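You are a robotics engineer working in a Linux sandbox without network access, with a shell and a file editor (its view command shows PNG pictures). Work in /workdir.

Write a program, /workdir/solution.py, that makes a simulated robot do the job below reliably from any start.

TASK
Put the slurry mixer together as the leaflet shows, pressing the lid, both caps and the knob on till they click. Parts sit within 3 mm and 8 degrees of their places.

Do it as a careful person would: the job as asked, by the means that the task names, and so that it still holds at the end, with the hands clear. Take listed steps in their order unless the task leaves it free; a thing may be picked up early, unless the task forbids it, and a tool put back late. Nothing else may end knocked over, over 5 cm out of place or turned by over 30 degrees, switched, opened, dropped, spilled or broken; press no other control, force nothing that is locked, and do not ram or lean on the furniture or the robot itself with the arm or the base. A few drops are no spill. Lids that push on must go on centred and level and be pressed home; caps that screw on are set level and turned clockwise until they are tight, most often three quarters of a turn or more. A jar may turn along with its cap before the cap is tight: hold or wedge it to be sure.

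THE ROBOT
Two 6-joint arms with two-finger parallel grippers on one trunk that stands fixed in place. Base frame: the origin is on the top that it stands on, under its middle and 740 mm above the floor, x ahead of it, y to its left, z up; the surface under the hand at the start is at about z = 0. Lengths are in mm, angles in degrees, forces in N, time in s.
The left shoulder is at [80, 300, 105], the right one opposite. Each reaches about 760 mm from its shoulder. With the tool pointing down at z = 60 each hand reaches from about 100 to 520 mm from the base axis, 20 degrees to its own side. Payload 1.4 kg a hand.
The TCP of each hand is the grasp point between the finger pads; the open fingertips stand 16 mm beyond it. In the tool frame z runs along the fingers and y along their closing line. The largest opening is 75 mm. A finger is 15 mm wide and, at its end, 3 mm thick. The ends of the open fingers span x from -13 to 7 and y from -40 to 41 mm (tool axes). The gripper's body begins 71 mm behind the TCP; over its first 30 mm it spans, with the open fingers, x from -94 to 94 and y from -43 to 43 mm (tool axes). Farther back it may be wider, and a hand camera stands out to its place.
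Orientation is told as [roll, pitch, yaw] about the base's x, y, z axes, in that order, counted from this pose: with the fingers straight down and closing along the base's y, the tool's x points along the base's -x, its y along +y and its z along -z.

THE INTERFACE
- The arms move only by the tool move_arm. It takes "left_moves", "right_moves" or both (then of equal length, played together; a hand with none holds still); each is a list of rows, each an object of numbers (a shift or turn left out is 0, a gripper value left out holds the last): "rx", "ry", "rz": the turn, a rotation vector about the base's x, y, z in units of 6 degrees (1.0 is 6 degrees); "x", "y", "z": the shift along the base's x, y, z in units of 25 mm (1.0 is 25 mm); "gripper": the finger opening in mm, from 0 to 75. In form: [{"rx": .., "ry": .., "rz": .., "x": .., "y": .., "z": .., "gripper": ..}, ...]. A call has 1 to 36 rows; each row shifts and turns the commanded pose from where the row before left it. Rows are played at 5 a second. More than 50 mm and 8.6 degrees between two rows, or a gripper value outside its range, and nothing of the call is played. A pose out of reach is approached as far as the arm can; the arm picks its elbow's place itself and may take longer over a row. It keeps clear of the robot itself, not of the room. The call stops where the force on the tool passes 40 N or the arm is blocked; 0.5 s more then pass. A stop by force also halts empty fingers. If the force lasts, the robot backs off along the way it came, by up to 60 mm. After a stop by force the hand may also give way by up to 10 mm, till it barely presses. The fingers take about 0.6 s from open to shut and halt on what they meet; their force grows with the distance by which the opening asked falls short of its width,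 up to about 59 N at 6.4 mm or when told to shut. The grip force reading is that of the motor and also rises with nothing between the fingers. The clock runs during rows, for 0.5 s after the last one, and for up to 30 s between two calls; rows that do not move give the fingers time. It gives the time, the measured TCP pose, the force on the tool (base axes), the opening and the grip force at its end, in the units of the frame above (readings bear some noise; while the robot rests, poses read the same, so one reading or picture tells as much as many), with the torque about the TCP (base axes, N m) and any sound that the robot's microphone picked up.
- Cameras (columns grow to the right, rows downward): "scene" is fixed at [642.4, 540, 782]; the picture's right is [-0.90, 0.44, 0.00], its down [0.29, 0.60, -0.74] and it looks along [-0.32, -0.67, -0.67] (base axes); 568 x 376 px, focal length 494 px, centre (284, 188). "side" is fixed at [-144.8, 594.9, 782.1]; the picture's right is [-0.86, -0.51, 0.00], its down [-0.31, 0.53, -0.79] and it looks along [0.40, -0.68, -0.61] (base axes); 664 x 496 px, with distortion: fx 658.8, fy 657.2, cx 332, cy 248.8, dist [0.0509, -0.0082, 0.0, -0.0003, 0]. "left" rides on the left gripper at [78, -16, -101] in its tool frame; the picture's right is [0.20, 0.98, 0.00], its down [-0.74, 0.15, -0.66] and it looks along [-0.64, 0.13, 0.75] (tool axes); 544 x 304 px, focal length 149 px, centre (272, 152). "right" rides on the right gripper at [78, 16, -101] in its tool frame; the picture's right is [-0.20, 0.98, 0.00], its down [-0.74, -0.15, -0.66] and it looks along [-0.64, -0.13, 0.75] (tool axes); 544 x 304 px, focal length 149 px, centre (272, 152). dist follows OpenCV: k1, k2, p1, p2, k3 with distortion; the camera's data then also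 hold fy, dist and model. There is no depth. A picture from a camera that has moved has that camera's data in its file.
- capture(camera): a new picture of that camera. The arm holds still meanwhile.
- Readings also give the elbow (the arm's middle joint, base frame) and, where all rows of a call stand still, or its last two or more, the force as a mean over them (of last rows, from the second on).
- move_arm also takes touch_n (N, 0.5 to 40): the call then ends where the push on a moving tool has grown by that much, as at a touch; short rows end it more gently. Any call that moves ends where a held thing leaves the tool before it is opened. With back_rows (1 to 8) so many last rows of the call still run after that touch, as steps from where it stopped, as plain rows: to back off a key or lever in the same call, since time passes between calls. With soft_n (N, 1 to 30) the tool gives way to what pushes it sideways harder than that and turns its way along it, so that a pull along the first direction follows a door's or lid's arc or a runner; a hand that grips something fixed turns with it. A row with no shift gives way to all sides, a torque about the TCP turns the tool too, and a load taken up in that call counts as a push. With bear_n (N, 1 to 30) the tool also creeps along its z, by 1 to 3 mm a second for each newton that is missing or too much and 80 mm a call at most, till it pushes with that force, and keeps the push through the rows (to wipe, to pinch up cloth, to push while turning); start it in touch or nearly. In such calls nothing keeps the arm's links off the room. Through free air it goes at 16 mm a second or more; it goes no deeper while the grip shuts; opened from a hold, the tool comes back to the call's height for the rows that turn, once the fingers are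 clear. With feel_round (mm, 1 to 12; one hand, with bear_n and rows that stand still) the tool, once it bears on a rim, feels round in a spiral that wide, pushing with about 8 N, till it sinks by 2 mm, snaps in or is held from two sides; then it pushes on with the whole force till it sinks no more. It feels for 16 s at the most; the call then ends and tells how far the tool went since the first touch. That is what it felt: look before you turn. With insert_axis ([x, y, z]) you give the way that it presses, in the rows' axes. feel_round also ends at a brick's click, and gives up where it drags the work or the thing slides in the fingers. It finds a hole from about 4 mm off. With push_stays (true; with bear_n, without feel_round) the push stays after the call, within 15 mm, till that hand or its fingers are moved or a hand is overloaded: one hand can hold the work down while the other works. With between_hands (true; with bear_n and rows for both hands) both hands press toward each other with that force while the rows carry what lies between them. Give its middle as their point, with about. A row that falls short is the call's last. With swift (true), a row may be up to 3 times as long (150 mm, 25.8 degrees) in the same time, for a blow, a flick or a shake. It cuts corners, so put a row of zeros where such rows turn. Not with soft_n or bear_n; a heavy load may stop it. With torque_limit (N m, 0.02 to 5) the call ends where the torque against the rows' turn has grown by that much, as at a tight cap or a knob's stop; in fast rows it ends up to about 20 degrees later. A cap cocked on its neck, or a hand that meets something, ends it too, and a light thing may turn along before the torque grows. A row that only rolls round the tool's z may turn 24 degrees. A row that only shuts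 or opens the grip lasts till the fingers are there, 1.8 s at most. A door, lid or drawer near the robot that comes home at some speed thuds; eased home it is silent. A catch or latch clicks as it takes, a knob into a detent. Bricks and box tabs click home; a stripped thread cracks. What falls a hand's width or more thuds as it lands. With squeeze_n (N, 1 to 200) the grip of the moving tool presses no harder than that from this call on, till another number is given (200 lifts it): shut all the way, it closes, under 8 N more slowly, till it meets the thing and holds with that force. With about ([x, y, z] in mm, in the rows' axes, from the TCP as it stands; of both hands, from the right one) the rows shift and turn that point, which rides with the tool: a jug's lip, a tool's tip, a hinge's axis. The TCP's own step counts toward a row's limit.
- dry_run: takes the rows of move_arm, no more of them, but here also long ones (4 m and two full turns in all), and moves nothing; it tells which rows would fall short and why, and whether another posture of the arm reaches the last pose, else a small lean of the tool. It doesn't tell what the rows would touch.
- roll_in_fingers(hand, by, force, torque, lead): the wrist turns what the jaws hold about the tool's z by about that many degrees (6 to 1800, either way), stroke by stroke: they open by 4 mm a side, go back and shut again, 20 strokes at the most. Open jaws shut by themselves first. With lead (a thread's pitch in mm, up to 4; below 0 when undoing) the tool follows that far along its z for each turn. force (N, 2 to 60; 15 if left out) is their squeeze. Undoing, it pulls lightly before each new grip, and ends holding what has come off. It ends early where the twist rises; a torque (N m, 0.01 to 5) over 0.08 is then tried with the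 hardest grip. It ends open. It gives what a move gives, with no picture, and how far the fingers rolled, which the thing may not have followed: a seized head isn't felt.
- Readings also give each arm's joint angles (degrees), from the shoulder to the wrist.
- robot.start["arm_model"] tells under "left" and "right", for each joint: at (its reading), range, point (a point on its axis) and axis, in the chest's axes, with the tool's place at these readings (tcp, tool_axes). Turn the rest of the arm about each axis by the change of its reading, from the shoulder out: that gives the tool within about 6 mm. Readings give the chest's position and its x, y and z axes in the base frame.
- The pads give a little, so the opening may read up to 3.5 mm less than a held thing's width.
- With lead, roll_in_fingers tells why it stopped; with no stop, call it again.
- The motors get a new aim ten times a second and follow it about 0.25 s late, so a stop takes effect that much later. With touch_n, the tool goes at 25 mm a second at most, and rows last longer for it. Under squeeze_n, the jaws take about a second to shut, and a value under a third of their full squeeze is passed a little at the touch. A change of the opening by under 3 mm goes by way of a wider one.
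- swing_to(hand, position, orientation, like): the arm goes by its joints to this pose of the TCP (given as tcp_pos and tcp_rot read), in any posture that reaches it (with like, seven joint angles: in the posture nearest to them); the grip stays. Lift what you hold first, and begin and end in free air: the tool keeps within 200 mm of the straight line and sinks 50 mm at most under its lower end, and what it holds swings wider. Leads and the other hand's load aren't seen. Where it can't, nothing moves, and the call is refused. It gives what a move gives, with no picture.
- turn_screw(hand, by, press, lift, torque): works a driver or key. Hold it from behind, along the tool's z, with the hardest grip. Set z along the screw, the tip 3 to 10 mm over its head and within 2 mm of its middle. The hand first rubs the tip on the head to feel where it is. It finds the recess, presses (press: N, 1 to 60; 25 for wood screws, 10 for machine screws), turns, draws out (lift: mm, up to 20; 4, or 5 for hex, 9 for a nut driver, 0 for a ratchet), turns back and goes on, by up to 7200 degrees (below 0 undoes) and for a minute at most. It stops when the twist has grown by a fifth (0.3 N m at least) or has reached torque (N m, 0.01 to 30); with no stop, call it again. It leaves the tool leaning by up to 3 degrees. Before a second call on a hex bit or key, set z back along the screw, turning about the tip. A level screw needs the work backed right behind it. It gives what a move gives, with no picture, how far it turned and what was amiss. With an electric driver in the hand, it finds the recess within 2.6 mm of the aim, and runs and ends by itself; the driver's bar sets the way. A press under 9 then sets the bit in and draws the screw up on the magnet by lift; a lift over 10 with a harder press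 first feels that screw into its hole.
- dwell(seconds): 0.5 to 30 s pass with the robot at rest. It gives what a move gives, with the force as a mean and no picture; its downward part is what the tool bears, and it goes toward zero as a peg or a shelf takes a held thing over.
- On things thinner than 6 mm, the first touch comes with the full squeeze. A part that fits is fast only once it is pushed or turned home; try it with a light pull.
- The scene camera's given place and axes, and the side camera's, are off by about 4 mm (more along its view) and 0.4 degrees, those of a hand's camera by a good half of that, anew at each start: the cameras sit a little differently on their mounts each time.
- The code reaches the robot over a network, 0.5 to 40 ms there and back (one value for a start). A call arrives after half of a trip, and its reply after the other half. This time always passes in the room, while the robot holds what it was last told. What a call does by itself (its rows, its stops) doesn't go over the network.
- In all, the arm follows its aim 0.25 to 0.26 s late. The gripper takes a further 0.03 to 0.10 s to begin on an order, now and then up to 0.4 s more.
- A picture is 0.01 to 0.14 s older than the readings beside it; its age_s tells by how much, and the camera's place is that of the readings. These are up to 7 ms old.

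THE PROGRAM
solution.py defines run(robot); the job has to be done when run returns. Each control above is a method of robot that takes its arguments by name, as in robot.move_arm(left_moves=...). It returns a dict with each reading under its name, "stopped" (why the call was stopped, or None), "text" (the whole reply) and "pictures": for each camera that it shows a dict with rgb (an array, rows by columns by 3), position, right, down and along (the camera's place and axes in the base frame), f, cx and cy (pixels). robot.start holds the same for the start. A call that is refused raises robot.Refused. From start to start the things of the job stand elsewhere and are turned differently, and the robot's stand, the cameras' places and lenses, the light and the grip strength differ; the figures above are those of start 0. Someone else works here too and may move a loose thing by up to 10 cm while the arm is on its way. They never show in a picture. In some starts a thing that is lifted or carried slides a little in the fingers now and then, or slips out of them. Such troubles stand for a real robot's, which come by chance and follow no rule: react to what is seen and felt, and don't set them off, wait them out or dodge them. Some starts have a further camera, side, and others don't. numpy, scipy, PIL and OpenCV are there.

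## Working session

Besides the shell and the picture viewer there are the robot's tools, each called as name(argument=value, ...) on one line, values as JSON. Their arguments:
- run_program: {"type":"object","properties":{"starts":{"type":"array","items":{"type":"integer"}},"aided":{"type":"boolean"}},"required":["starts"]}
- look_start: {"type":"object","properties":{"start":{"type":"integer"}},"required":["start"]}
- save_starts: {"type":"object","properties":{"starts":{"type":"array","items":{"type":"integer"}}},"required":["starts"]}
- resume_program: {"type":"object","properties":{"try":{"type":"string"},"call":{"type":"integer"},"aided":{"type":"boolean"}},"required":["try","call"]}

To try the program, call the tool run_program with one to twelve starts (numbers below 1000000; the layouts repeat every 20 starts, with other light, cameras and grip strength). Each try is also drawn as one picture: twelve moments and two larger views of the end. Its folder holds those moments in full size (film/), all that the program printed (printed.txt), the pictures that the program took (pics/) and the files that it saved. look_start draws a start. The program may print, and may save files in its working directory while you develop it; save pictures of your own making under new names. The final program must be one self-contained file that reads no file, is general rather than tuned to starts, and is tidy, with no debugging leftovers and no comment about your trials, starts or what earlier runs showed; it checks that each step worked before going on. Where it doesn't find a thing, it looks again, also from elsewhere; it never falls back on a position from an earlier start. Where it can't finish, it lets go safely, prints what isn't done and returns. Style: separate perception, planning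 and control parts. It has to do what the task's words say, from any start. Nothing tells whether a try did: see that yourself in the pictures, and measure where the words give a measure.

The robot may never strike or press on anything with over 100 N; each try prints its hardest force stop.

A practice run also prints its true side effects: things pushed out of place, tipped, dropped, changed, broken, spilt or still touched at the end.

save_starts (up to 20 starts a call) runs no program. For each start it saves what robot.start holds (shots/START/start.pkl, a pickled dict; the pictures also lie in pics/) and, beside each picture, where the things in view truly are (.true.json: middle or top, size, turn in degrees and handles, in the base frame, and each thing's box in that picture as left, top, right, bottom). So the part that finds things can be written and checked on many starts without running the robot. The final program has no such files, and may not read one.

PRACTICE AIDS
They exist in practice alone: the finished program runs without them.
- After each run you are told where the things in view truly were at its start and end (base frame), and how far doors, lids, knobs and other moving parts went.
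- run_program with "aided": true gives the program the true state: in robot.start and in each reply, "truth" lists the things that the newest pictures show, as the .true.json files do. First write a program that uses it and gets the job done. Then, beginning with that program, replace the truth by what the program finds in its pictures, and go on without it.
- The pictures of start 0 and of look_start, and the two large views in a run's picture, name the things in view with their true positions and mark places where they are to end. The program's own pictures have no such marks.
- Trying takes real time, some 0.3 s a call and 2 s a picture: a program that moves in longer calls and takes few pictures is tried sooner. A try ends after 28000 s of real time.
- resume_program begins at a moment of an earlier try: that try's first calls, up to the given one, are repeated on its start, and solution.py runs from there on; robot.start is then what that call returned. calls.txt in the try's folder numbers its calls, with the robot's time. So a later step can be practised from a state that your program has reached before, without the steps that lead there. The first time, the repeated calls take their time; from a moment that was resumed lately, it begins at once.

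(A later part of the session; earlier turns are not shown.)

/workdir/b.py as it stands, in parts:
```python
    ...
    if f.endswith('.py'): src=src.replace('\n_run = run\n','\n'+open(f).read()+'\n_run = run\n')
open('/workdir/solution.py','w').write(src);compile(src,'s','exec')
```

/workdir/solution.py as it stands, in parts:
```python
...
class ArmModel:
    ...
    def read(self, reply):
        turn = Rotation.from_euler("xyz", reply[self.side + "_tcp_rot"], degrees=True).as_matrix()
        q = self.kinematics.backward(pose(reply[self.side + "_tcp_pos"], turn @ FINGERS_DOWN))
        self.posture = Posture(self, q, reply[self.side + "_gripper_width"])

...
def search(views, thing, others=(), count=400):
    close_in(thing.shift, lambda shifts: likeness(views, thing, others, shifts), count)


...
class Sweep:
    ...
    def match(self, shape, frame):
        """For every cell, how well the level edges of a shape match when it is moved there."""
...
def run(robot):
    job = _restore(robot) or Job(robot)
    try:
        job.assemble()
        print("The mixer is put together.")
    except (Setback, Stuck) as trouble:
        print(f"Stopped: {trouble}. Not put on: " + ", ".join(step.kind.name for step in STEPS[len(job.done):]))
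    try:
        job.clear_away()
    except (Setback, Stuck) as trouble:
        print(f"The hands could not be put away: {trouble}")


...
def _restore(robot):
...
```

```bash
cd /workdir && cat m/d_view.py bak/m6/e_find.py
```

```text
# ======================================================================
# Perception: pictures, and fitting shapes to their edges
# ======================================================================

WORK_AREA = np.array([(30.0, -520.0), (570.0, 230.0)])      # corners of the table part that is searched


class Thing:
    """A part and its pose: origin, then a small unknown shift, then the way it lies there."""

    def __init__(self, kind):
        self.kind, self.shape = kind, kind.shape
        self.put(np.eye(4), np.zeros(6))

    def put(self, origin, sigma, parent=None, lie=np.eye(4)):
        turn_shows = bool(self.kind.period) or abs(lie[2, 2]) < 0.99
        self.origin, self.parent, self.lie = origin, parent, lie
        self.shift = Unknown(np.multiply(sigma, [1, 1, 1, 1, 1, turn_shows]))
        return self

    def place(self):
        """What it takes to put the thing back where it now is."""
        return self.origin @ twist(self.shift.value), self.shift.sigma, self.parent, self.lie

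    def loosen(self, sigma=None):
        """Take the present estimate as the expected pose, from which it may have moved by sigma."""
        sigma = self.shift.sigma if sigma is None else sigma
        return self.put(self.origin @ twist(self.shift.value), sigma, self.parent, self.lie)

    def local(self, shift=None):
        return self.origin @ twist(self.shift.value if shift is None else shift) @ self.lie

    def frame(self, shift=None):
        return self.parent.frame() @ self.local(shift) if self.parent else self.local(shift)

    def unknowns(self):
        return [self.shift] + (self.parent.unknowns() if self.parent else [])

    def rests_on(self, other):
        return other.shift in self.unknowns()

    def extent(self):
        return apply(self.frame(), self.shape.samples[:, :3])

    @property
    def position(self):
        return self.frame()[:3, 3]


def on_table(shift, turn):
    return [shift, shift, 0, 0, 0, turn]


def sample(image, uv):
    """Bilinear samples of an image at an array of pixel places; zero outside it."""
    if not uv.size:
        return np.zeros(uv.shape[:-1] + image.shape[2:], np.float32)
    flat = np.ascontiguousarray(uv, np.float32).reshape(-1, uv.shape[-2], 2)
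    return cv2.remap(image, flat, None, cv2.INTER_LINEAR).reshape(uv.shape[:-1] + image.shape[2:])


def slopes(rgb):
    smooth = cv2.GaussianBlur(rgb, (0, 0), 0.5)
    return cv2.Scharr(smooth, cv2.CV_32F, 1, 0) / 32, cv2.Scharr(smooth, cv2.CV_32F, 0, 1) / 32


def grain_of(slope_x, slope_y, faint):
    """Edge directions as double-angle vectors: of length one on clear edges, zero on plain ground."""
    mean = np.full((1, 3), 1 / 3)
    xx, yy, xy = (cv2.transform(p, mean) for p in (slope_x ** 2, slope_y ** 2, slope_x * slope_y))
    return np.dstack([xx - yy, 2 * xy]) / (xx + yy + faint ** 2)[..., None]


def doubled(normals):
    x, y = normals[..., 0], normals[..., 1]
    return np.stack([x * x - y * y, 2 * x * y], -1)


class View:
    """One picture of a hand's camera."""

    def __init__(self, arm, picture, other_arm):
        self.arm, self.posture = arm, arm.posture
        self.hands = [(hand_shape(a.opening), a.posture) for a in (arm, other_arm)]
        self.rgb = np.asarray(picture["rgb"]).astype(np.float32)
        self.size = np.array(self.rgb.shape[1::-1])
        self.focal = picture["f"]
        self.centre = np.array([picture["cx"], picture["cy"]]) - 0.5
        self.slope_x, self.slope_y = slopes(self.rgb)
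        self.grain = grain_of(self.slope_x, self.slope_y, 5.0)
        self.open = self._beside_hand()
        self.hsv = cv2.cvtColor(self.rgb / self._table_colour(), cv2.COLOR_RGB2HSV)

    def _beside_hand(self):
        mask = np.ones(self.rgb.shape[:2], np.float32)
        for *_, corners in self.hands[0][0].solids:
            uv = self.project(apply(self.posture.frame(), corners)).clip(-9999, 9999)
            cv2.fillConvexPoly(mask, cv2.convexHull(uv.astype(np.int32)), 0.0)
        return cv2.erode(mask, np.ones((7, 7)), borderValue=0)

    def _table_colour(self):
        spots = np.stack(np.meshgrid(*np.linspace(*WORK_AREA, 60)[8:-8].T, 0), -1).reshape(-1, 3)
        uv = self.project(spots)
        colours = sample(self.rgb, uv[sample(self.open, uv) > 0.99])
        if len(colours) < 50:
            colours = self.rgb[self.open > 0][::50]
        greyest = np.argsort(np.ptp(colours, axis=1) / (colours.max(1) + 1))[:len(colours) * 3 // 4]
        return np.median(colours[greyest], 0).clip(1)

    def frame(self):
        return self.posture.frame() @ self.arm.mount @ twist(self.arm.mount_error.value)

    def unknowns(self):
        return self.posture.unknowns()

    def pixels(self, points):
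        """Pixel places of points that are given in the camera's frame."""
        return points[..., :2] / np.maximum(points[..., 2:], 0.01) * self.focal + self.centre

    def project(self, points):
        return self.pixels(apply(inverse(self.frame()), points))

    def on_level(self, uv, z):
        """Where the rays of pixels meet a level plane, and how far off that is along the view."""
        camera = self.frame()
        rays = np.c_[(uv - self.centre) / self.focal, np.ones(len(uv))] @ camera[:3, :3].T
        depth = (z - camera[2, 3]) / np.minimum(rays[:, 2], -1e-6)
        return camera[:3, 3] + rays * depth[:, None], depth

    def painted(self, paint):
        low, high = zip(*paint)
        return cv2.inRange(self.hsv, np.array(low, float), np.array(high, float)).astype(np.float32) / 255

    def shows(self, points, things=()):
        """Which points are in the picture and not behind a hand or one of these things."""
        camera = self.frame()
        uv = self.pixels(apply(inverse(camera), points))
        shown = np.all((uv > 3) & (uv < self.size - 4), -1)
        for shape, link, margin in [(t.shape, t, -0.35) for t in things] + [(*h, 1.0) for h in self.hands]:
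            if shown.any():
                into = inverse(link.frame())
                shown[shown] = ~shape.hides(apply(into, points[shown]), apply(into, camera[:3, 3]), margin)
        return shown

    def outline(self, thing, others=()):
        """A thing's visible edge points, in its own frame, and their normals in the picture."""
        frame = thing.frame()
        seen = inverse(self.frame()) @ frame
        eye = inverse(seen)[:3, 3]
        points, along, keep = thing.shape.edges_from(eye)
        keep &= abs(np.sum(along * unit(points - eye), 1)) < 0.99
        near = [t for t in others if t is not thing and norm((t.position - frame[:3, 3])[:2]) < 130]
        keep[keep] = self.shows(apply(frame, points[keep]), [thing] + near)
        points, along = points[keep], along[keep]
        step = self.pixels(apply(seen, points + 0.1 * along)) - self.pixels(apply(seen, points))
        return points, unit(step[:, ::-1] * [1, -1])

    def nearest_edges(self, uv, normals, reach):
        """For each point, the likeliest edge along its normal, and how clear that edge is."""
        steps = np.arange(-reach - 0.5, reach + 0.51, 0.5)
        across = normals[:, None]
        at = uv[:, None] + steps[:, None] * across
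        slope = sample(self.slope_x, at) * across[..., :1] + sample(self.slope_y, at) * across[..., 1:]
        profile = cv2.GaussianBlur(np.sqrt(np.mean(slope ** 2, -1)), (3, 1), 0.8)
        before, middle, after = profile[:, :-2], profile[:, 1:-1], profile[:, 2:]
        peaks = (middle > before) & (middle >= after)
        merit = peaks * np.sqrt(middle) * np.exp(-0.5 * (steps[1:-1] / (0.7 * reach)) ** 2)
        best = (np.arange(len(uv)), merit.argmax(1))
        bend = np.minimum(before[best] + after[best] - 2 * middle[best], -1e-6)
        offset = steps[1:-1][best[1]] + 0.25 * np.clip((before[best] - after[best]) / bend, -1, 1)
        strength = middle[best] * peaks[best]
        return uv + offset[:, None] * normals, strength ** 2 / (strength ** 2 + 5.0 ** 2)

    def detail(self, points):
        """Pixels per millimetre at these points."""
        return self.focal / apply(inverse(self.frame()), points)[..., 2].clip(100)


# Points of a thing, and the pixels at which they were seen. Only the distance along the normal counts.
Sighting = namedtuple("Sighting", "view thing points pixels normals weights")


def sensitivity(link, free):
    """How a thing or a camera moves (shift and turn about the base's origin) per sigma of each unknown."""
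    back, own, columns = inverse(link.frame()), link.unknowns(), []
    for unknown in free:
        for k, sigma in enumerate(unknown.sigma):
            moved = np.eye(4)
            if unknown in own:
                unknown.value[k] += 1e-3 * sigma
                moved = link.frame() @ back
                unknown.value[k] -= 1e-3 * sigma
            columns.append([*moved[:3, 3], moved[2, 1], moved[0, 2], moved[1, 0]])
    return np.array(columns).T / 1e-3


def solve(sightings, free, tolerance):
    """Robust least squares: set the free unknowns so that the sightings agree."""
    links = {link for s in sightings for link in (s.view, s.thing)}
    moves = {link: sensitivity(link, free) for link in links}
    for _ in range(4):
        frames = {link: link.frame() for link in links}
        pull = -np.concatenate([u.value / u.sigma for u in free])
        stiffness = np.eye(len(pull))
        for s in sightings:
            points = apply(frames[s.thing], s.points)
            seen = apply(inverse(frames[s.view]), points)
            miss = np.sum((s.pixels - s.view.pixels(seen)) * s.normals, 1)
            rows = np.c_[s.normals, -np.sum(s.normals * seen[:, :2], 1) / seen[:, 2]]
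            rows = rows * s.view.focal / seen[:, 2:] @ frames[s.view][:3, :3].T
            rows = np.c_[rows, np.cross(points, rows)]
            weighted = rows.T * s.weights / (1 + (miss / tolerance) ** 2) ** 2
            relative = moves[s.thing] - moves[s.view]
            stiffness += relative.T @ (weighted @ rows) @ relative
            pull += relative.T @ (weighted @ miss)
        step = np.linalg.solve(stiffness, pull)
        for unknown, part in zip(free, np.split(step, np.cumsum([len(u.sigma) for u in free]))):
            unknown.value += part * unknown.sigma


def adjust(views, things, free, others=(), reaches=(2.5, 2.0, 1.5)):
    """Draw the outlines of things onto the edges in the pictures."""
    for reach in reaches:
        sightings = []
        for view, thing in itertools.product(views, things):
            points, normals = view.outline(thing, {*things, *others})
            if len(points) >= 5:
                placed = apply(thing.frame(), points)
                pixels, clear = view.nearest_edges(view.project(placed), normals, reach)
                weights = 4 * clear * view.detail(placed).clip(max=1) ** 2
                sightings.append(Sighting(view, thing, points, pixels, normals, weights))
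        solve(sightings, free, reach / 2.5)


def edge_match(views, thing, outlines, shifts):
    """How well a thing's outlines lie on edges, for a stack of shifts: from 0 (chance) to 1."""
    frames, total, count = thing.frame(shifts), 0.0, 3.0
    for view, (points, normals) in zip(views, outlines):
        if len(points):
            weights = view.detail(apply(frames[0], points)) ** 2
            grain = sample(view.grain, view.pixels(apply(inverse(view.frame()) @ frames, points)))
            total = total + grain.reshape(len(frames), -1) @ (doubled(normals) * weights[:, None]).ravel()
            count += weights.sum()
    return np.zeros(len(frames)) + total / count


def paint_match(views, thing, shifts, others=()):
    """The share of a thing's core that shows its paint, for a stack of shifts."""
    cores, total, count = apply(thing.frame(shifts), thing.kind.core), 0.03, 0.05
    for view in views:
        weights = view.shows(cores[0], [t for t in others if t is not thing]) * view.detail(cores[0]) ** 2
        if weights.any():
            total = total + sample(view.painted(thing.kind.paint), view.project(cores)) @ weights
            count += weights.sum()
    return np.zeros(len(cores)) + total / count


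def presence(views, thing, others):
    """How well a thing's outlines lie on edges where it is now thought to be."""
    return edge_match(views, thing, [view.outline(thing, others) for view in views], thing.shift.value[None])[0]


def likeness(views, thing, others=(), shifts=None):
    """How much the pictures look as if the thing were there."""
    stack = thing.shift.value[None] if shifts is None else shifts
    edges = edge_match(views, thing, [view.outline(thing, others) for view in views], stack)
    scores = edges * (0.25 + 0.75 * np.minimum(paint_match(views, thing, stack, others) / 0.7, 1))
    return scores[0] if shifts is None else scores


def close_in(unknown, rate, count):
    """Try values all over an unknown's range, closing in on that which is rated best."""
    random = np.random.default_rng(0)
    best = np.array([unknown.value, np.zeros(6)])
    for spread in (1.0, 0.5, 0.25, 0.1):
        tries = best[random.integers(len(best), size=count)]
        tries = np.r_[best, tries + random.normal(size=(count, 6)) * unknown.sigma * spread]
        scores = rate(tries) - 0.004 * np.sum((tries / unknown.sigma) ** 2, 1)
        best = tries[np.argsort(-scores)[:8]]
        unknown.value = best[0].copy()


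def search(views, thing, others=(), count=400):
    close_in(thing.shift, lambda shifts: likeness(views, thing, others, shifts), count)


def realign(views, things, unknown, others):
    """Search for the value of an unknown that moves many outlines at once."""
    outlines = [(view, thing, *view.outline(thing, others)) for view in views for thing in things]

    def pixels():
        return np.concatenate([view.project(apply(thing.frame(), points)) for view, thing, points, _ in outlines])

    before, uv, moves = unknown.value, pixels(), []
    for nudge in 0.01 * np.eye(6):
        unknown.value = before + nudge
        moves.append((pixels() - uv) / 0.01)
    weights = np.concatenate([v.detail(apply(t.frame(), points)) ** 2 for v, t, points, _ in outlines])
    grains = doubled(np.concatenate([normals for *_, normals in outlines])) * weights[:, None] / (weights.sum() + 3)
    seen_in = np.repeat([views.index(view) for view, *_ in outlines], [len(points) for _, _, points, _ in outlines])

    def rate(values):
        at = uv + np.tensordot(values - before, moves, 1)
        return sum(np.tensordot(sample(view.grain, at[:, seen_in == k]), grains[seen_in == k], 2)
                   for k, view in enumerate(views))

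    unknown.value = before
    close_in(unknown, rate, 300)


def fit(views, thing, others=(), count=400):
    """Find a thing near where it is expected, and tell how well it then matches."""
    search(views, thing, others, count)
    adjust(views, [thing], [thing.shift], others, (2.0, 1.5))
    return likeness(views, thing, others)


# ======================================================================
# Perception: finding things on the table
# ======================================================================

def patches(view, kind):
    """Pixel and rough place of each patch of colour that could be this part."""
    _, _, boxes, middles = cv2.connectedComponentsWithStats(view.painted(kind.paint).astype(np.uint8))
    places, depths = view.on_level(middles, kind.core[0, 2])
    width = 2 * kind.shape.tubes[0][3]
    for (x, y, w, h, area), uv, place, depth in list(zip(boxes, middles, places, depths))[1:]:
        whole = view.open[y:y + h, x:x + w].min() > 0
        size = np.sqrt(area * depth / norm(place - view.frame()[:3, 3])) * depth / view.focal / width
        if whole and 0.55 < size < 1.1 + kind.height / 80 and np.all((place[:2] > WORK_AREA[0]) & (place[:2] < WORK_AREA[1])):
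            yield uv, place


def calibrate_roughly(views):
    """Take the largest errors out of the arm models, with the brightly coloured parts as marks."""
    marks, candidates = [], {}
    for kind in (LID, KNOB, SPOUT_CAP, SPACER):
        found = [(view, uv, place) for view in views for uv, place in patches(view, kind)]
        if len(found) >= 3:
            places = np.array([place for *_, place in found])
            closeness = np.exp(-(cdist(places, places) / 30) ** 2)
            crowd = [sum(other is view and norm(p - place) < 100 for other, _, p in found)
                     for view, _, place in found]
            middle = places[np.argmax(closeness @ (1 / np.array(crowd) ** 2))]
            marks.append(Thing(kind).put(pose(middle), [30, 30, 1, 0, 0, 0]))
            candidates[marks[-1]] = found
    free = [mark.shift for mark in marks] + [e for arm in {v.arm: 0 for v in views} for e in arm.errors]
    for tolerance in (20, 10, 5, 3, 2):
        sightings = []
        for mark, view in itertools.product(marks, views):
            pixels = [uv for seen_in, uv, _ in candidates[mark] if seen_in is view]
            if pixels:
                uv = min(pixels, key=lambda p: norm(p - view.project(mark.position)))
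                weight = 0.3 if mark.kind is LID else 1.0
                sightings.append(Sighting(view, mark, np.zeros((2, 3)), uv, np.eye(2), weight))
        solve(sightings, free, tolerance)


class Sweep:
    """Many pictures laid onto planes. Edges that truly lie in a plane add up there."""

    CELL = 1.5
    RIM = 110       # cells of padding, enough for the longest part

    def __init__(self, views, area=WORK_AREA):
        self.views, self.corner = views, area[0]
        xs, ys = (np.arange(low, high, self.CELL) for low, high in area.T)
        self.grid = np.stack(np.meshgrid(xs, ys, 0.0), -1)[:, :, 0].astype(np.float32)
        self.layers = {}

    def laid_on(self, plane):
        total, count = 0.0, 0.03
        for view in self.views:
            seen = cv2.transform(self.grid, (inverse(view.frame()) @ plane)[:3])
            uv = view.pixels(seen).astype(np.float32)
            weight = sample(view.open, uv) * (view.focal / seen[..., 2].clip(150)) ** 2
            total = total + grain_of(*slopes(sample(view.rgb, uv)), 4.0) * weight[..., None]
            count = count + weight[..., None]
        return (total / count).astype(np.float32)

    def layer(self, z):
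        if z not in self.layers:
            rim = (self.RIM, self.RIM)
            self.layers[z] = np.pad(self.laid_on(pose(z * UP)), (rim, rim, (0, 0)))
        return self.layers[z]

    def match(self, shape, frame):
        """For every cell, how well the level edges of a shape match when it is moved there."""
        eye = apply(inverse(frame), 1e4 * UP)
        points, along, keep = shape.edges_from(eye)
        points, along = apply(frame, points), along @ frame[:3, :3].T
        keep = np.flatnonzero(keep & (abs(along[:, 2]) < 0.5))
        rows, columns = self.grid.shape[:2]
        total = np.zeros((rows, columns), np.float32)
        for point, direction in zip(points[keep], -doubled(unit(along[keep, :2]))):
            x, y = np.round(point[:2] / self.CELL).astype(int) + self.RIM
            layer = self.layer(1 + 2.25 * round((point[2] - 1) / 2.25))
            total += cv2.transform(layer[y:y + rows, x:x + columns], direction[None])
        return total / len(keep)

    def guesses(self, kind, lie, count):
        """The likeliest poses for a part that lies this way."""
        period = kind.period if abs(lie[2, 2]) > 0.99 else 360
        yaws = np.arange(0, max(period, 1), 3.0 if kind is SHAFT else 6.0)
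        scores = np.array([self.match(kind.shape, upright((0, 0, 0), yaw) @ lie) for yaw in yaws])
        best = scores.max(0)
        peaks = np.argwhere(best >= cv2.dilate(best, np.ones((7, 7))))
        for row, column in peaks[np.argsort(-best[tuple(peaks.T)])[:count]]:
            yield upright(self.grid[row, column], yaws[scores[:, row, column].argmax()])

    def find(self, kind, others, lies=(np.eye(4),)):
        """The best match for a part where none of the others is, and its likeness."""
        guesses = [Thing(kind).put(origin, on_table(1.5, 5), lie=lie)
                   for lie in lies for origin in self.guesses(kind, lie, 25)]
        guesses = [g for g in guesses if not any(overlap(g, other) for other in others)]
        guesses.sort(key=lambda g: -likeness(best_views(self.views, g, 4), g))
        results = [(fit(best_views(self.views, g, 6), g, others, 100), g) for g in guesses[:3]]
        return max(results, key=lambda result: result[0], default=(0.0, None))


def leaflet_foot(views, nearest, y):
    """How far ahead the leaning leaflet stands at this y, if that shows, or else the nearest it can be."""
    sweep = Sweep(views, np.array([(20, y - 110), (170, y + 110)]))
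    xs = nearest + np.arange(0, 44, 2)
    scores = [np.mean(sweep.laid_on(pose((x, 0, 0), LEAFLET_LEAN)) ** 2) for x in xs]
    _note('leaflet', nearest, (1000 * np.array(scores)).astype(int))
    return xs[np.argmax(scores)] if max(scores) > 1.5 * min(scores) else nearest


def enough(kind):
    """The least likeness that counts as a find: less for see-through things, more for a plain wooden disc."""
    return {JUG: 0.3, BEATER: 0.32, STAND: 0.5}.get(kind, 0.36)


def overlap(thing, other):
    core = apply(inverse(other.frame()) @ thing.frame(), thing.kind.core)
    return other.shape.distance(core).min() < 0


def best_views(views, thing, count):
    core = apply(thing.frame(), thing.kind.core)
    return sorted(views, key=lambda v: -sample(v.open, v.project(core)) @ v.detail(core))[:count]
```

```bash
cd /workdir && cat m/f_scene.py m/g_plan.py
```

```text
# ======================================================================
# Perception: keeping track of the scene
# ======================================================================

THERE = 0.27                                    # the least edge match of a thing that is where expected,
FAINT = 0.18                                    # and of one that is clear or seen through the jug
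LOOSE = on_table(2, 4)                          # how well the pose of a part on the table is known,
IN_HAND = [1.2, 1.2, 1.2, 1.5, 1.5, 3.0]        # that of a held part,
JUG_PLAY = on_table(1.5, 2)                     # and that of the jug


class Scene:
    """What is known of the arms and the things, kept up to date with the hands' cameras."""

    def __init__(self, robot):
        self.robot = robot
        self.left, self.right = (ArmModel(robot.start, side) for side in ("left", "right"))
        self.things = []
        self.homes = []         # places on the table where parts have stood
        self.fence = 0.0        # the leaflet stands beyond the farthest part

    def other(self, arm):
        return self.left if arm is self.right else self.right

    def the(self, kind):
        return next(thing for thing in self.things if thing.kind is kind)

    def mixer(self):
        """The jug and all that has been put on it."""
        return [thing for thing in self.things if thing.rests_on(self.the(JUG))]

    def held(self):
        return next((thing for thing in self.things if thing.parent is self.right), None)

    def yard(self):
        """Border lines of the area in which nothing stands but the mixer's parts."""
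        return ConvexHull(np.array([*self.homes, self.right.kinematics.foot])[:, :2]).equations

    def picture(self, arm):
        picture = self.robot.capture(camera=arm.side)["pictures"][arm.side]
        arm.read_picture(picture)
        return View(arm, picture, self.other(arm))

    def look(self, *arms):
        """Take pictures, and find from them where the hands truly are among the things that stand about."""
        views = [self.picture(arm) for arm in arms]
        standing = [thing for thing in self.things if thing is not self.held()]
        for view in views:
            realign([view], standing, view.arm.drift, self.things)
            adjust([view], standing, [view.arm.drift], self.things, (2, 1.5))
        _note('drift', *[view.arm.drift.value.round(1) for view in views])
        return views

    def calibrate(self, views):
        """Estimate the arms' errors and the poses of all things together."""
        free = self.left.errors + self.right.errors + [view.posture.play for view in views]
        adjust(views, self.things, free + [thing.shift for thing in self.things], reaches=(4, 3, 2, 1.5))

    def take_stock(self, views):
        """Find all parts in pictures from all round, and return the kinds that are missing."""
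        self.things = []
        calibrate_roughly(views)
        missing = [LID, KNOB, SPOUT_CAP, SPACER, BEATER, BEATER]
        for faint in ([], [STAND, JUG, SHAFT_CAP, BUSH, CRANK], []):
            sweep, missing = Sweep(views), missing + faint
            for kind in list(missing):
                score, thing = sweep.find(kind, self.things)
                _note('find', kind.name, float(score), thing and thing.position)
                if score > enough(kind):
                    self.things.append(thing.loosen(on_table(5, 10)))
                    missing.remove(kind)
            self.calibrate(views)
            for thing in self.things:
                self.find_turn(views, thing)
        if not missing:
            for thing in self.things:
                self.note_home(thing.loosen(JUG_PLAY if thing.kind is JUG else LOOSE))
            shaft = Thing(SHAFT).put(pose(STAND.height * UP), [0.3, 0.3, 0, 1, 1, 3], self.the(STAND))
            self.things.append(shaft)
            self.find_turn(views, shaft)
            self.fence = max(self.fence, leaflet_foot(views, self.fence, self.the(JUG).position[1]) - 5)
        return missing

    def note_home(self, thing):
        self.homes.append(thing.position * (1, 1, 0))
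        self.fence = max(self.fence, thing.extent()[:, 0].max() + 12)

    def update(self, views, sought):
        """Find anew the sought part and whatever else has been moved, and return what is still missing."""
        loose = [thing for thing in self.things if not thing.parent]
        gone = [thing for thing in loose if thing is sought or not self.confirm(best_views(views, thing, 6), thing)]
        sweep = Sweep(views)
        for thing in list(gone):
            others = [t for t in self.things if not any(t.rests_on(lost) for lost in gone)]
            score, found = sweep.find(thing.kind, others)
            _note('refind', thing.kind.name, float(score), found and found.position, _truth(thing.kind.name))
            if score > enough(thing.kind):
                self.find_turn(views, thing.put(found.frame(), thing.shift.sigma))
                self.note_home(thing)
                gone.remove(thing)
        shaft = self.the(SHAFT)
        if shaft.parent is self.the(STAND):
            self.find_turn(views, shaft)
            gone += [] if self.confirm(best_views(views, shaft, 6), shaft) else [shaft]
        return gone

    def find_turn(self, views, thing):
        """Try a thing at all turns about its axis."""
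        if thing.kind.period:
            views, origin, sigma = best_views(views, thing, 9), thing.local(), thing.shift.sigma
            turns = origin @ turned(np.arange(0, thing.kind.period, 5.0))
            best = max(turns, key=lambda turn: likeness(views, thing.put(turn, sigma, thing.parent)))
            adjust(views, [thing.put(best, sigma, thing.parent)], [thing.shift], self.things)

    def hidden(self, view, thing):
        """Whether a picture cannot show a thing well, since it is behind another or behind the jug's wall."""
        core, others = apply(thing.frame(), thing.kind.core), [t for t in self.things if t is not thing]
        sight = apply(inverse(self.the(JUG).frame()), np.linspace(view.frame()[:3, 3], core.mean(0), 200))
        return view.shows(core, others).mean() < 0.3 or JUG.shape.distance(sight).min() < 4

    def confirm(self, views, thing):
        """Fit a thing anew about where it was. If it is not there, leave it as it was and say so."""
        before = thing.loosen().shift
        for scale in (1, 3):
            thing.loosen(scale * np.maximum(before.sigma, LOOSE))
            fit(views, thing, self.things)
            _note('confirm', thing.kind.name, float(presence(views, thing, self.things)), thing.shift.value)
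            if presence(views, thing, self.things) > THERE:
                thing.loosen(before.sigma)
                return True
            thing.shift = before
        return False

    def hold(self, part, local, sigma=IN_HAND):
        """Take a part to be in the right hand. Sigma counts from its waist, with y from finger to finger."""
        pad, beside = apply(inverse(local), [PAD, PAD + (0, 1, 0)])
        pivot = upright((*part.kind.waist.at, pad[2]), bearing(beside - pad) - 90)
        return part.put(local @ pivot, sigma, self.right, inverse(pivot))

    def refit_hold(self, views):
        """Fit the held part, allowing that it has slid along its axis or swung between the fingers."""
        part = self.held()
        was, waist = part.local(), part.kind.waist
        stayed = fit(views, self.hold(part, was), self.things), part.local()
        slack = [2, 0, 0.4 * (waist.high - waist.low), 0, 3 if part.kind is SHAFT else 8, 5 * (part.kind is CRANK)]
        search(views, self.hold(part, was, slack), self.things, 3000)
        score = fit(views, self.hold(part, part.local()), self.things)
        _note('hold', float(stayed[0]), float(score), difference(was, stayed[1]), difference(was, part.local()), self.right.opening)
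        if score < stayed[0] + (0.05 if len(views) > 1 or part.kind is SHAFT else 0.2):
            self.hold(part, stayed[1] if len(views) > 1 or part.kind.period else was)
        return max(score, stayed[0])

    def watch(self, views):
        """Fit the poses of the mixer and of the held part."""
        things = self.mixer() + [thing for thing in self.things if thing is self.held()]
        jug, shaft = self.the(JUG), self.the(SHAFT)
        if self.jug_match(views) < THERE + 0.08:
            realign(views, self.mixer(), jug.loosen(on_table(6, 8)).shift, self.things)
            jug.loosen(JUG_PLAY)
        elif np.any(abs(jug.shift.value) > 1.5 * jug.shift.sigma):
            jug.loosen()
        if shaft.rests_on(jug):
            shaft.origin, shaft.shift.value[5] = shaft.origin @ turned(shaft.shift.value[5]), 0.0
            realign(views, [thing for thing in things if thing.rests_on(shaft)], shaft.shift, self.things)
        if self.held():
            search(views, self.held().loosen(), self.things, 200)
        adjust(views, self.things, [view.arm.drift for view in views] + [thing.shift for thing in things])
        _note('watch', *[f'{t.kind.name} {presence(views, t, self.things):.2f} {t.shift.value}' for t in things if t.kind in (JUG, SHAFT, LID, CRANK) or t.parent is self.right])
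        _snap(views, things)
        if self.jug_match(views) < (THERE if len(views) > 1 else FAINT):
            raise Lost("the jug is not where it was")

    def jug_match(self, views):
        return max(presence(views, thing, self.things) for thing in self.mixer() if thing.kind in (JUG, LID))

    def sits(self, views, part, slack):
        """Whether a part of the mixer is seen on its seat or at most slack above it."""
        scores = likeness(views, part, self.things, part.shift.value + np.outer(range(60), np.eye(6)[2]))
        _note('sits', part.kind.name, float(presence(views, part, self.things)), scores[:8], scores[4:].max())
        return scores.argmax() <= slack and scores.max() > (0.75 if part.kind is BEATER else 1.2) * FAINT


# ======================================================================
# Planning: free space and paths
# ======================================================================

MAST = Shape().bulk(50, 0, 85).bulk(16, 0, 2000)        # the camera post on the base's origin
CLUTTER = 50.0                                          # how high other things beside the parts may be


def gap_to_bar(points, start, end):
    bar = (end - start)[..., None, :]
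    points = points - start[..., None, :]
    share = (np.sum(points * bar, -1) / np.sum(bar * bar, -1)).clip(0, 1)
    return norm(points - share[..., None] * bar, axis=-1)


def arm_balls(arm, q, tool_balls):
    """Centres and radii of balls that fill the hand (these first) and the arm, for a stack of postures."""
    links = arm.links(q)
    _, shoulder, elbow, fore, wrist, _ = arm.kinematics.points
    centres = np.concatenate([apply(arm.pose_at(q), tool_balls[:, :3]),
                              apply(links[:, 3], [wrist + (58, 0, 0)]),
                              apply(links[:, 2], np.linspace(fore, elbow + (50, 0, 60), 5)),
                              apply(links[:, 1], np.linspace(elbow, shoulder, 6))], 1)
    return centres, np.r_[tool_balls[:, 3], [42.0] * 12]


class Space:
    """The room that an arm has, with the things and the other arm where they now are."""

    def __init__(self, scene, arm, openings=(), ignore=(), other_at=None):
        self.arm, self.fence, self.yard = arm, scene.fence, scene.yard()
        other = scene.other(arm)
        self.hand = np.unique(np.concatenate([hand_balls(opening, arm.mount[:3, 3])
                                              for opening in openings or [arm.opening]]), axis=0)
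        self.berth = 20.0 if other_at is None else 40.0
        things = [t for t in scene.things if t not in ignore]
        self.obstacles = [(t.shape, inverse(t.frame())) for t in things if t.parent is not arm]
        loads = [np.pad(apply(t.local(), t.shape.samples[::3, :3]), ((0, 0), (0, 1)))
                 for t in things if t.parent is arm]
        self.balls = np.concatenate([self.hand, *loads])
        other_at = other.q[None] if other_at is None else other_at
        centres, radii = arm_balls(other, other_at, hand_balls(other.opening, other.mount[:3, 3]))
        self.other = centres.reshape(-1, 3), np.tile(radii, len(other_at))

    def _from_own_arm(self, centres):
        """A lenient measure, since the robot's dry run has the last word on this."""
        hand, foot = centres[:, :len(self.hand)], self.arm.kinematics.foot
        gaps = np.minimum(gap_to_bar(hand, centres[:, -1], centres[:, -6]) - 42,
                          gap_to_bar(hand, foot, foot + 110 * UP) - 48)
        return (gaps - self.hand[:, 3] + 8 * (self.hand[:, 0] > 20)).min(1) / 2

    def _from_robot(self, centres, radii):
        gaps = (MAST.distance(centres) - radii).min(1) - 4
        for k in np.flatnonzero(cdist(centres[:, 0], self.other[0]).min(1) < 330):
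            apart = cdist(centres[k], self.other[0]) - radii[:, None] - self.other[1]
            gaps[k] = min(gaps[k], apart.min() - self.berth)
        return gaps

    def _from_things(self, centres, radii):
        z = centres[..., 2]
        outside = (centres[..., :2] @ self.yard[:, :2].T + self.yard[:, 2]).max(-1)
        gaps = [(centres - (self.fence, 0, 0)) @ LEAFLET_LEAN[:, 2], np.where(radii > 5, z, 2 * z + 25),
                np.maximum(z - CLUTTER, 65 - outside)]
        gaps += [shape.distance(apply(into, centres)) for shape, into in self.obstacles]
        return (np.min(gaps, 0) - radii).min(1)

    def clearance(self, q):
        """Distance to the nearest thing, for a stack of postures; -99 where the arm cannot go at all."""
        result = np.full(len(q), -99.0)
        able = self.arm.kinematics.room(q) > 2.5
        if able.any():
            centres, radii = arm_balls(self.arm, q[able], self.balls)
            gaps = np.minimum(self._from_things(centres[:, :-6], radii[:-6]), self._from_own_arm(centres))
            result[able] = np.where(self._from_robot(centres, radii) > 0, gaps, -99)
        return result

    def slack(self, path, margin):
        """By how much a path keeps more than the margin, which shrinks toward ends that are near things."""
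        gaps = self.clearance(path)
        tips = self.arm.pose_at(path)[:, :3, 3]
        needs = [max(gaps[end], 0) - 2 + 0.15 * norm(tips - tips[end], axis=1) for end in (0, -1)]
        leaving = np.minimum.accumulate(gaps < 0) & (norm(tips - tips[0], axis=1) < 25)
        return np.min(gaps - np.minimum(np.min(needs, 0), margin), where=~leaving, initial=99)

    def paths(self, goal):
        """Free paths from where the arm is, the shortest first."""
        if self.clearance(goal[None])[0] < -2:
            return
        random, start = np.random.default_rng(0), self.arm.q
        lift = np.array([0, -0.25, -1, 0, 0, 0])
        routes = [[start, goal]]
        for a, b in itertools.product((0, 8, 16, 28, 42, 60), repeat=2):
            routes.append([start, start + a * lift, goal + b * lift, goal])
        for _ in range(120):
            vias = [end + random.uniform(0, 60) * lift + random.normal(size=6) * (8, 10, 6, 12, 12, 25)
                    for end in (start, goal)]
            routes.append([start, *self.arm.kinematics.within(vias, 4), goal])
        routes.sort(key=lambda route: norm(np.diff(route, axis=0), axis=1).sum())
        for margin, route in itertools.product((28, 14), routes):
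            legs = [np.linspace(a, b, int(norm((b - a) * (1, 1, 1, 0.7, 0.6, 0.4)) / 2) + 2)
                    for a, b in zip(route, route[1:])]
            path = np.concatenate(legs)
            if self.slack(np.r_[path[::5], path[-1:]], margin) > 0 and self.slack(path, margin) > 0:
                yield path


# ======================================================================
# Planning: seats, grasps and viewpoints
# ======================================================================

SPREAD = 16.0                           # how much wider than a part the fingers open to take it
HOVER = 50.0                            # how far above a grasp the hand comes in
LOWEST_GRIP = 95.0                      # how low the fingertips go into the jug beside the shaft
AT_EASE = 25.0                          # the rating of a hand pose with room all round
YAWS = np.arange(0, 360, 7.5)

# hold: the hand's pose in the part's frame. place: the part's pose where it is taken, its seat if final.
Move = namedtuple("Move", "score hold place final")


def seat_of(scene, step):
    """Where a part is to end, turned as the leaflet shows it."""
    host, yaw = scene.the(step.host).frame(), yaw_of(scene.the(JUG).frame())
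    if step.host is SHAFT:
        yaw += wrap(yaw_of(host) - yaw, 90)
    return upright(apply(host, step.seat), yaw)


def heights_of(scene, step):
    """How far above its seat a part is let go, and how far above it it has to come in."""
    seat, gate = seat_of(scene, step)[2, 3], step.gates[0]
    lowest = max(LOWEST_GRIP - step.kind.waist.low - 2.5 - seat, 0)
    highest = max(scene.the(gate.host).position[2] + gate.touch, JUG.height - SHAFT_FOOT) + 28 - seat
    return lowest, highest


def aim_at(scene, part, gate, height):
    """The hand's pose that has the held part on a gate's axis at this height."""
    host = scene.the(gate.host).frame()
    if part.kind is LID:
        host = pose(apply(host, height * UP) - height * UP, scene.the(JUG).frame()[:3, :3])
    turn = yaw_of(inverse(host) @ part.frame())
    if part.kind.period:
        turn -= wrap(turn, 360 if part.kind is LID else 90)
    return host @ upright((*gate.at, height), turn) @ inverse(part.local())


def offset_from(scene, part, gate):
    """Where the held part's leading end is, from the gate's mouth."""
    end = SHAFT_FOOT * (part.kind is SHAFT)
    seen = inverse(scene.the(gate.host).frame()) @ part.frame()
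    return apply(seen, end * UP) - (*gate.at, gate.touch + end)


def crank_amiss(scene):
    """The turn that brings the crank over the jug's handle."""
    return wrap(yaw_of(scene.the(JUG).frame()) - yaw_of(scene.the(CRANK).frame()))


def hover(arm, frames, lift):
    """Hand poses lifted straight up, but curving outward where the arm's own shoulder is in the way."""
    out = (frames[..., :3, 3] - arm.kinematics.foot) * (1, 1, 0)
    cramped = np.clip((150 - norm(out, axis=-1, keepdims=True)) / 60, 0, 1)
    lift = np.asarray(lift, float)[..., None]
    return shifted(frames, lift * UP + unit(out) * cramped * lift ** 2 / HOVER)


def grasps_of(kind, lens):
    """Hand poses in a part's frame, and how good each is in itself."""
    yaws, tilts = (a.ravel() for a in np.meshgrid(YAWS, np.arange(-35, 56, 5)))
    frames = hand_pose((*kind.waist.at, 0), yaws, tilts) @ pose(-PAD)
    tips = apply(frames, [(FINGER[0, 1], 0, 16), (FINGER[0, 2], 0, 16)])[..., 2].min(1)
    frames = raised(frames, kind.waist.low + 2.5 - tips)
    keep = {SHAFT: yaws % 90 == 0, BEATER: abs(yaws % 90 - 45) <= 15}.get(kind, True)
    for spread in (6, SPREAD):
        balls = hand_balls(kind.waist.width + spread, lens)
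        keep = keep & ((kind.shape.distance(apply(frames, balls[:, :3])) - balls[:, 3]).min(1) > 0)
    return frames[keep], -0.15 * abs(tilts[keep] - 25)


def ease(space, frames, lifts, least=1.0):
    """How comfortably the hand can stand at each of these poses and at some heights above them."""
    stack, arm, scores = frames.reshape(-1, 4, 4), space.arm, []
    _, distinct, index = np.unique(stack.round(2) + 0.0, axis=0, return_index=True, return_inverse=True)
    for lift in lifts:
        q = arm.joints_for(hover(arm, stack[distinct], lift))
        gap, room = space.clearance(q), np.minimum(arm.kinematics.room(q), (q[:, 2] - Kinematics.STRETCHED) / 2)
        strain = abs(q[:, 4:] - (90, 0)) @ (0.06, 0.02)
        strain += (12 - gap).clip(0) ** 2 / 4 + 15 * (1 - np.sqrt(room.clip(0, 14) / 14))
        scores.append(np.where((gap > least) & (room > least + 1.5), AT_EASE - strain, -np.inf))
    return np.min(scores, 0)[index].reshape(frames.shape[:-2])


def free_spots(scene, part):
    """Handy places on the table where the part can be put down, the best first."""
    spots = np.array([(a + b) / 2 for a, b in itertools.combinations_with_replacement(scene.homes, 2)])
    gaps = np.min([t.shape.distance(apply(inverse(t.frame()), spots + 15 * UP))
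                   for t in scene.things if t is not part], 0)
    gaps = gaps - norm(part.shape.samples[:, :2] - part.kind.waist.at, axis=1).max()
    merit = gaps.clip(max=35) - 0.15 * abs(norm(spots - scene.right.kinematics.foot, axis=1) - 280)
    return [spots[k] for k in np.argsort(-merit) if gaps[k] > 8]


def hemmed_in(scene, part):
    """Whether the hand has much less room to take a part once the shaft stands in the jug."""
    space = Space(scene, scene.right, [part.kind.waist.width + SPREAD], [part])
    frames = part.frame() @ grasps_of(part.kind, scene.right.mount[:3, 3])[0]
    now = ease(space, frames, (0, HOVER / 2, HOVER)).max()
    space.obstacles.append((SHAFT.shape, inverse(seat_of(scene, STEPS[0]))))
    return ease(space, frames, (0, HOVER / 2, HOVER)).max() < now - 3


def moves_for(scene, part, step, detour=16):
    """Ways to hold a part and take it on, the best first.

    It goes to its seat where one hold suits both places. Otherwise it is first put down
    on a free spot, turned the right way, to be taken anew from there; that costs `detour`.
    """
    arm, seat = scene.right, seat_of(scene, step)
    space = Space(scene, arm, [part.kind.waist.width + spread for spread in (-2, SPREAD)], [part])
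    lowest, highest = heights_of(scene, step)
    seats = seat @ turned(YAWS[YAWS % (part.kind.period or 7.5) == 0])
    grasps, merit = grasps_of(part.kind, arm.mount[:3, 3])
    seating = ease(space, seats @ grasps[:, None], (lowest + 8, highest))
    onward = merit + seating.max(1)
    if part.parent is arm:
        holds, taking = inverse(part.local())[None], np.zeros(1)
        seating = ease(space, seats @ holds[:, None], (lowest + 8, highest - 20), -1)
    else:
        holds, taking = grasps, merit + ease(space, part.frame() @ grasps, (0, HOVER / 2, HOVER))
    options = [(seats, seating, True)]
    for spot in free_spots(scene, part)[:2] if part.kind is not SHAFT else ():
        places = upright(spot, YAWS) @ inverse(pose((*part.kind.waist.at, 0)))
        taking_again = ease(space, places @ grasps[:, None], (0, HOVER))
        putting = taking_again if holds is grasps else ease(space, places @ holds[:, None], (0, HOVER))
        options.append((places, putting + (taking_again + onward[:, None]).max(0) - 2 * AT_EASE - detour, False))
    moves = []
    for places, scores, final in options:
        moves += [Move(score, hold, places[k], final)
                  for score, hold, k in zip(taking + scores.max(1), holds, scores.argmax(1)) if score > -99]
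    return sorted(moves, key=lambda move: -move.score)


def viewpoints(space, points, across, screens, random):
    """Postures from which the hand's camera sees these points well, the best first.

    The view is wanted across the given bearing, and past the screens: shapes with their poses.
    """
    arm, count = space.arm, 18000
    toward, dip, far = random.uniform((0, 15, 150), (360, 45, 340), (count, 3)).T
    eyes = points.mean(0) + far[:, None] * (np.outer(heading(dip)[:, 1], UP) - heading(toward) * heading(dip)[:, :1])
    frames = hand_pose(eyes, toward + random.uniform(-65, 65, count), random.uniform(-5, 45, count))
    frames = frames @ pose(-arm.mount[:3, 3])
    seen = apply(inverse(frames @ arm.mount), points)
    right, down = np.moveaxis(seen[..., :2] / seen[..., 2:].clip(1), -1, 0)
    shown = np.all((abs(right) < 1.45) & (abs(down) < 0.85) & (down < 0.9 * abs(right) - 0.4), 1)
    q = arm.joints_for(frames)
    cost = far / 170 + 0.002 * abs(q - arm.q).max(1) + 0.01 * abs(abs(wrap(toward - across, 180)) - 75)
    picks = np.flatnonzero(shown & (arm.kinematics.room(q) > 6) & (frames[:, 2, 3] > 85))
    batches = np.array_split(picks[np.argsort(cost[picks])], 12)
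    free = (k for batch in batches for k in batch[space.clearance(q[batch]) > 25])
    picks = np.fromiter(itertools.islice(free, 40), int)
    for k, (shape, frame) in itertools.product(picks, screens):
        into = inverse(frame)
        cost[k] += shape.hides(apply(into, points + 12 * unit(eyes[k] - points)), apply(into, eyes[k]), 4).mean()
    return q[picks[np.argsort(cost[picks])]]
```

```bash
cd /workdir && cat m/h_control.py
```

```text
# ======================================================================
# Control: moving an arm whose joints stick
# ======================================================================

SQUEEZE = 40        # N


class Arm:
    """Drives one arm along paths of joint angles.

    A joint only moves once its command leads it by a band of about a degree. The driver
    keeps track of the command, learns the bands and leads each joint by its own.
    """

    ROWS = 36
    ROW_KEYS = ("x", "y", "z", "rx", "ry", "rz")
    ROW_UNITS = np.array([25, 25, 25, 6, 6, 6.0])
    MIDDLE = np.array([0, -0.15, -0.1, 0, 0, 0])    # the lead at which a joint is pushed neither way
    SHAKE = np.array([1.1, 1, -1, 1, 1, 1])     # shoulder against elbow, so that the hand hardly moves
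    STIFFNESS = np.array([80, 80, 80, 10, 10, 10]) * 1000.0     # N mm per radian

    def __init__(self, robot, model):
        self.robot, self.model, self.side = robot, model, model.side
        self.kinematics = model.kinematics
        self.aim = self.kinematics.forward(model.q)
        self.band = np.array([0.5, 1.2, 1.1, 1.15, 1.15, 0.85])
        self.middle = self.MIDDLE
        self.reply = robot.start
        self.clicks = 0

    @property
    def command(self):
        return self.kinematics.backward(self.aim)

    def _bands(self, q):
        bands = np.zeros(np.shape(q)) + self.band
        bands[..., 1] *= 0.48 + 0.39 * abs(self.kinematics.loads(q)[..., 0])
        return bands

    def _poses(self, commands):
        return self.kinematics.forward(self.kinematics.within(commands, 0.7))

    def _rows(self, commands):
        """Rows that lead through these commands, rounded as the robot does, and the aim after each."""
        aim, rows, aims = self.aim, [], []
        for goal in self._poses(commands):
            pieces = int(max(norm(difference(aim, goal).reshape(2, 3), axis=1) / (45, 8))) + 1
            for left in range(pieces, 0, -1):
                step = difference(aim, goal) / left
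                step = np.r_[step[:3].round(1), step[3:].round(2)]
                aim = pose(aim[:3, 3] + step[:3], rot(step[3:]) @ aim[:3, :3])
                rows.append(dict(zip(self.ROW_KEYS, (step / self.ROW_UNITS).tolist())))
                aims.append(aim)
        return rows, aims

    def play(self, commands, opening=None, **options):
        rows, aims = self._rows(commands)
        if opening is not None:
            rows[0]["gripper"] = float(opening)
        for first in range(0, len(rows), self.ROWS):
            part = rows[first:first + self.ROWS]
            try:
                self.reply = self.robot.move_arm(**{self.side + "_moves": part}, **options)
            except self.robot.Refused as refusal:
                raise Setback(str(refusal)) from refusal
            self.model.read(self.reply)
            self.aim = aims[first + len(part) - 1]
            self.clicks += bool(re.search("heard:.*(snap|click)", self.reply["text"]))
            if self.reply["stopped"] or "out of reach" in self.reply["text"]:
                self.aim = self.kinematics.forward(self.model.q)
                raise Setback(self.reply["stopped"] or f"the {self.side} arm fell short")

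    def _learn(self, short):
        """Allow for a lasting miss. Beyond a small bias of the joints, it shows that the aim has slipped."""
        wanted = self.middle + short
        self.middle = wanted.clip(-0.5, 0.5)
        self.aim = self.kinematics.forward(self.command - wanted + self.middle)

    def allows(self, path, stops=()):
        """Whether the robot itself would let the arm take this path, and then settle at these postures."""
        picks = path[np.linspace(0, len(path) - 1, min(len(path), 26)).round().astype(int)]
        commands = list(picks[1:] + np.sign(np.diff(picks, axis=0)) * self._bands(picks[1:]))
        commands += [q + swing * self.SHAKE * self._bands(q) for q in stops for swing in (-1.6, 1.6)]
        poses = np.r_[[self.aim], self._poses(commands + self.middle)]
        rows = [dict(zip(self.ROW_KEYS, step))
                for step in (difference(poses[:-1], poses[1:]) / self.ROW_UNITS).tolist()]
        try:
            return "fall short" not in self.robot.dry_run(**{self.side + "_moves": rows})["text"]
        except self.robot.Refused:
            return False

    def glide(self, path, pace=22.0, opening=None, free=True):
        """Follow a path from where the arm is, by pace mm a row at most, gently at both ends."""
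        path = np.array([self.model.q, *path])
        steps = difference(*(self.kinematics.forward(part) for part in (path[:-1], path[1:])))
        lengths = np.max([norm(steps[:, :3], axis=1), 4 * norm(steps[:, 3:], axis=1),
                          2 * abs(np.diff(path, axis=0)).max(1)], 0)
        way = np.r_[0, np.cumsum(lengths + 1e-9)]
        count = int(way[-1] / pace) + 5
        speeds = np.min([np.arange(1, count + 1) / 3, np.arange(count, 0, -1) / 5, np.ones(count)], 0)
        marks = np.r_[0, np.cumsum(speeds)] / speeds.sum() * way[-1]
        goals = np.array([np.interp(marks, way, joint) for joint in path.T]).T
        leads = np.clip(np.diff(goals, axis=0) / speeds[:, None] * speeds.sum() / 0.25, -1, 1)
        commands = list(goals[1:] + self.middle + leads * self._bands(goals[1:]))
        self.play(commands + commands[-1:] * 3 + [path[-1] + self.middle], opening)
        short = free * (path[-1] - self.model.q)
        if np.any(abs(short) > 0.5 + self.band):
            _note('RESYNC', self.side, short, self.model.q.round())
            self.middle = self.MIDDLE
            self.aim = self.kinematics.forward(self.model.q + self.middle)
            self.glide(path[-1:], 4, free=False)
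        else:
            short = short.clip(-0.8, 0.8) * (abs(path[-1] - path[0]) > 1.5) * (abs(leads[-1]) == 1)
            self._learn(0.2 * short)
            self.band += 0.12 * short * leads[-1]

    def slide(self, frames, pace=6.0, opening=None, free=True):
        """Move the hand in straight lines through these poses."""
        frames = [self.model.frame(), *np.reshape(frames, (-1, 4, 4))]
        poses = np.concatenate([between(a, b, np.linspace(0, 1, 9)[1:]) for a, b in zip(frames, frames[1:])])
        path = self.model.joints_for(poses)
        if self.kinematics.room(path).min() < -3 or self.kinematics.room(path[-1]) < 0:
            raise Setback("the way is out of the arm's reach")
        self.glide(self.kinematics.within(path, 0.7), pace, opening, free)

    def settle(self, frame, within):
        """Come to rest exactly at a pose close by, by shaking the joints about it less and less."""
        def miss():
            return norm(difference(frame, self.model.frame())[:3] * (1, 1, 0.6))

        q = self.model.joints_for(frame)
        swings = np.linspace(1.6, 0.45, 32) * (-1) ** (np.arange(32) // 2)
        for _ in range(3):
            if within < miss() < 9:
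                self.play(q + self.middle + np.outer([0, *swings, 0], self.SHAKE * self._bands(q)))
                self._learn(0.5 * np.clip(q - self.model.q, -1, 1))
                _note('  settle', difference(frame, self.model.frame()))
        return miss() < within + 2

    def push(self, q, point, force, rows=6):
        """Bear on what the hand meets at posture q, with a force at this point."""
        goal = q + self.middle + np.degrees(self.kinematics.levers(q, point) @ force / self.STIFFNESS)
        self.play([*np.linspace(self.command, goal, rows + 1)[1:], *[goal] * 3])

    def grip(self, opening, force=SQUEEZE):
        self.play([self.command] * 4, opening, squeeze_n=force)
        return self.model.opening
```

```bash
cd /workdir && cat > fb.py <<'EOF'
import sys,glob,re,ast
d=sys.argv[1] if len(sys.argv)>1 else 'm'
src=''.join(open(f).read() for f in sorted(glob.glob(f'/workdir/{d}/[a-y]_*.py')))
out=[];ded=None
for l in src.split('\n'):
    ind=len(l)-len(l.lstrip())
    if ded is not None:
        if l.strip() and ind<=ded: ded=None
        else: l=l[4:]
    if l.rstrip().endswith('# DEV'):
        ded=ind; continue
    if re.match(r'\s*_(note|snap|save)\(',l): continue
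    out.append(l.replace('_restore(robot) or ',''))
src='\n'.join(out).rstrip()+'\n'
assert not re.search(r'\b_(note|snap|save|truth|restore)\b|DEV|truth',src)
compile(src,'s','exec')
open('/workdir/solution.py','w').write(src)
print(len(src.split('\n')),'lines; long:',[i+1 for i,l in enumerate(src.split('\n')) if len(l)>120])
# names defined but never used
t=ast.parse(src)
defs=[n.name for n in ast.walk(t) if isinstance(n,(ast.FunctionDef,ast.ClassDef))]+[x.id for n in t.body if isinstance(n,ast.Assign) for g in n.targets for x in ast.walk(g) if isinstance(x,ast.Name)]
print('unused:',[n for n in defs if len(re.findall(r'\b'+n+r'\b',src))<2])
EOF
python3 fb.py bak/m6; python3 -m pyflakes solution.py 2>&1 | head; grep -n "def assemble" -A14 solution.py
```

```text
1973 lines; long: [869]
unused: ['lean_of']
python3.13: No module named pyflakes
1938:    def assemble(self):
1939-        scene = self.scene
1940-        self.survey()
1941-        for part, step in [(t, s) for t in scene.things for s in STEPS[1:] if t.kind is s.kind]:
1942-            if hemmed_in(scene, part):
1943-                self.keep_trying(self.put_aside, part, step)
1944-        for step in STEPS[len(self.done):]:
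1945-            part = next(t for t in scene.things if t.kind is step.kind and t not in scene.mixer())
1946-            self.keep_trying(self.put_on, part, step)
1947-            self.done.append(step)
1948-
1949-    def clear_away(self):
1950-        """Put down what is still held, and take both hands out of the way."""
1951-        part = self.scene.held()
1952-        if part:
```

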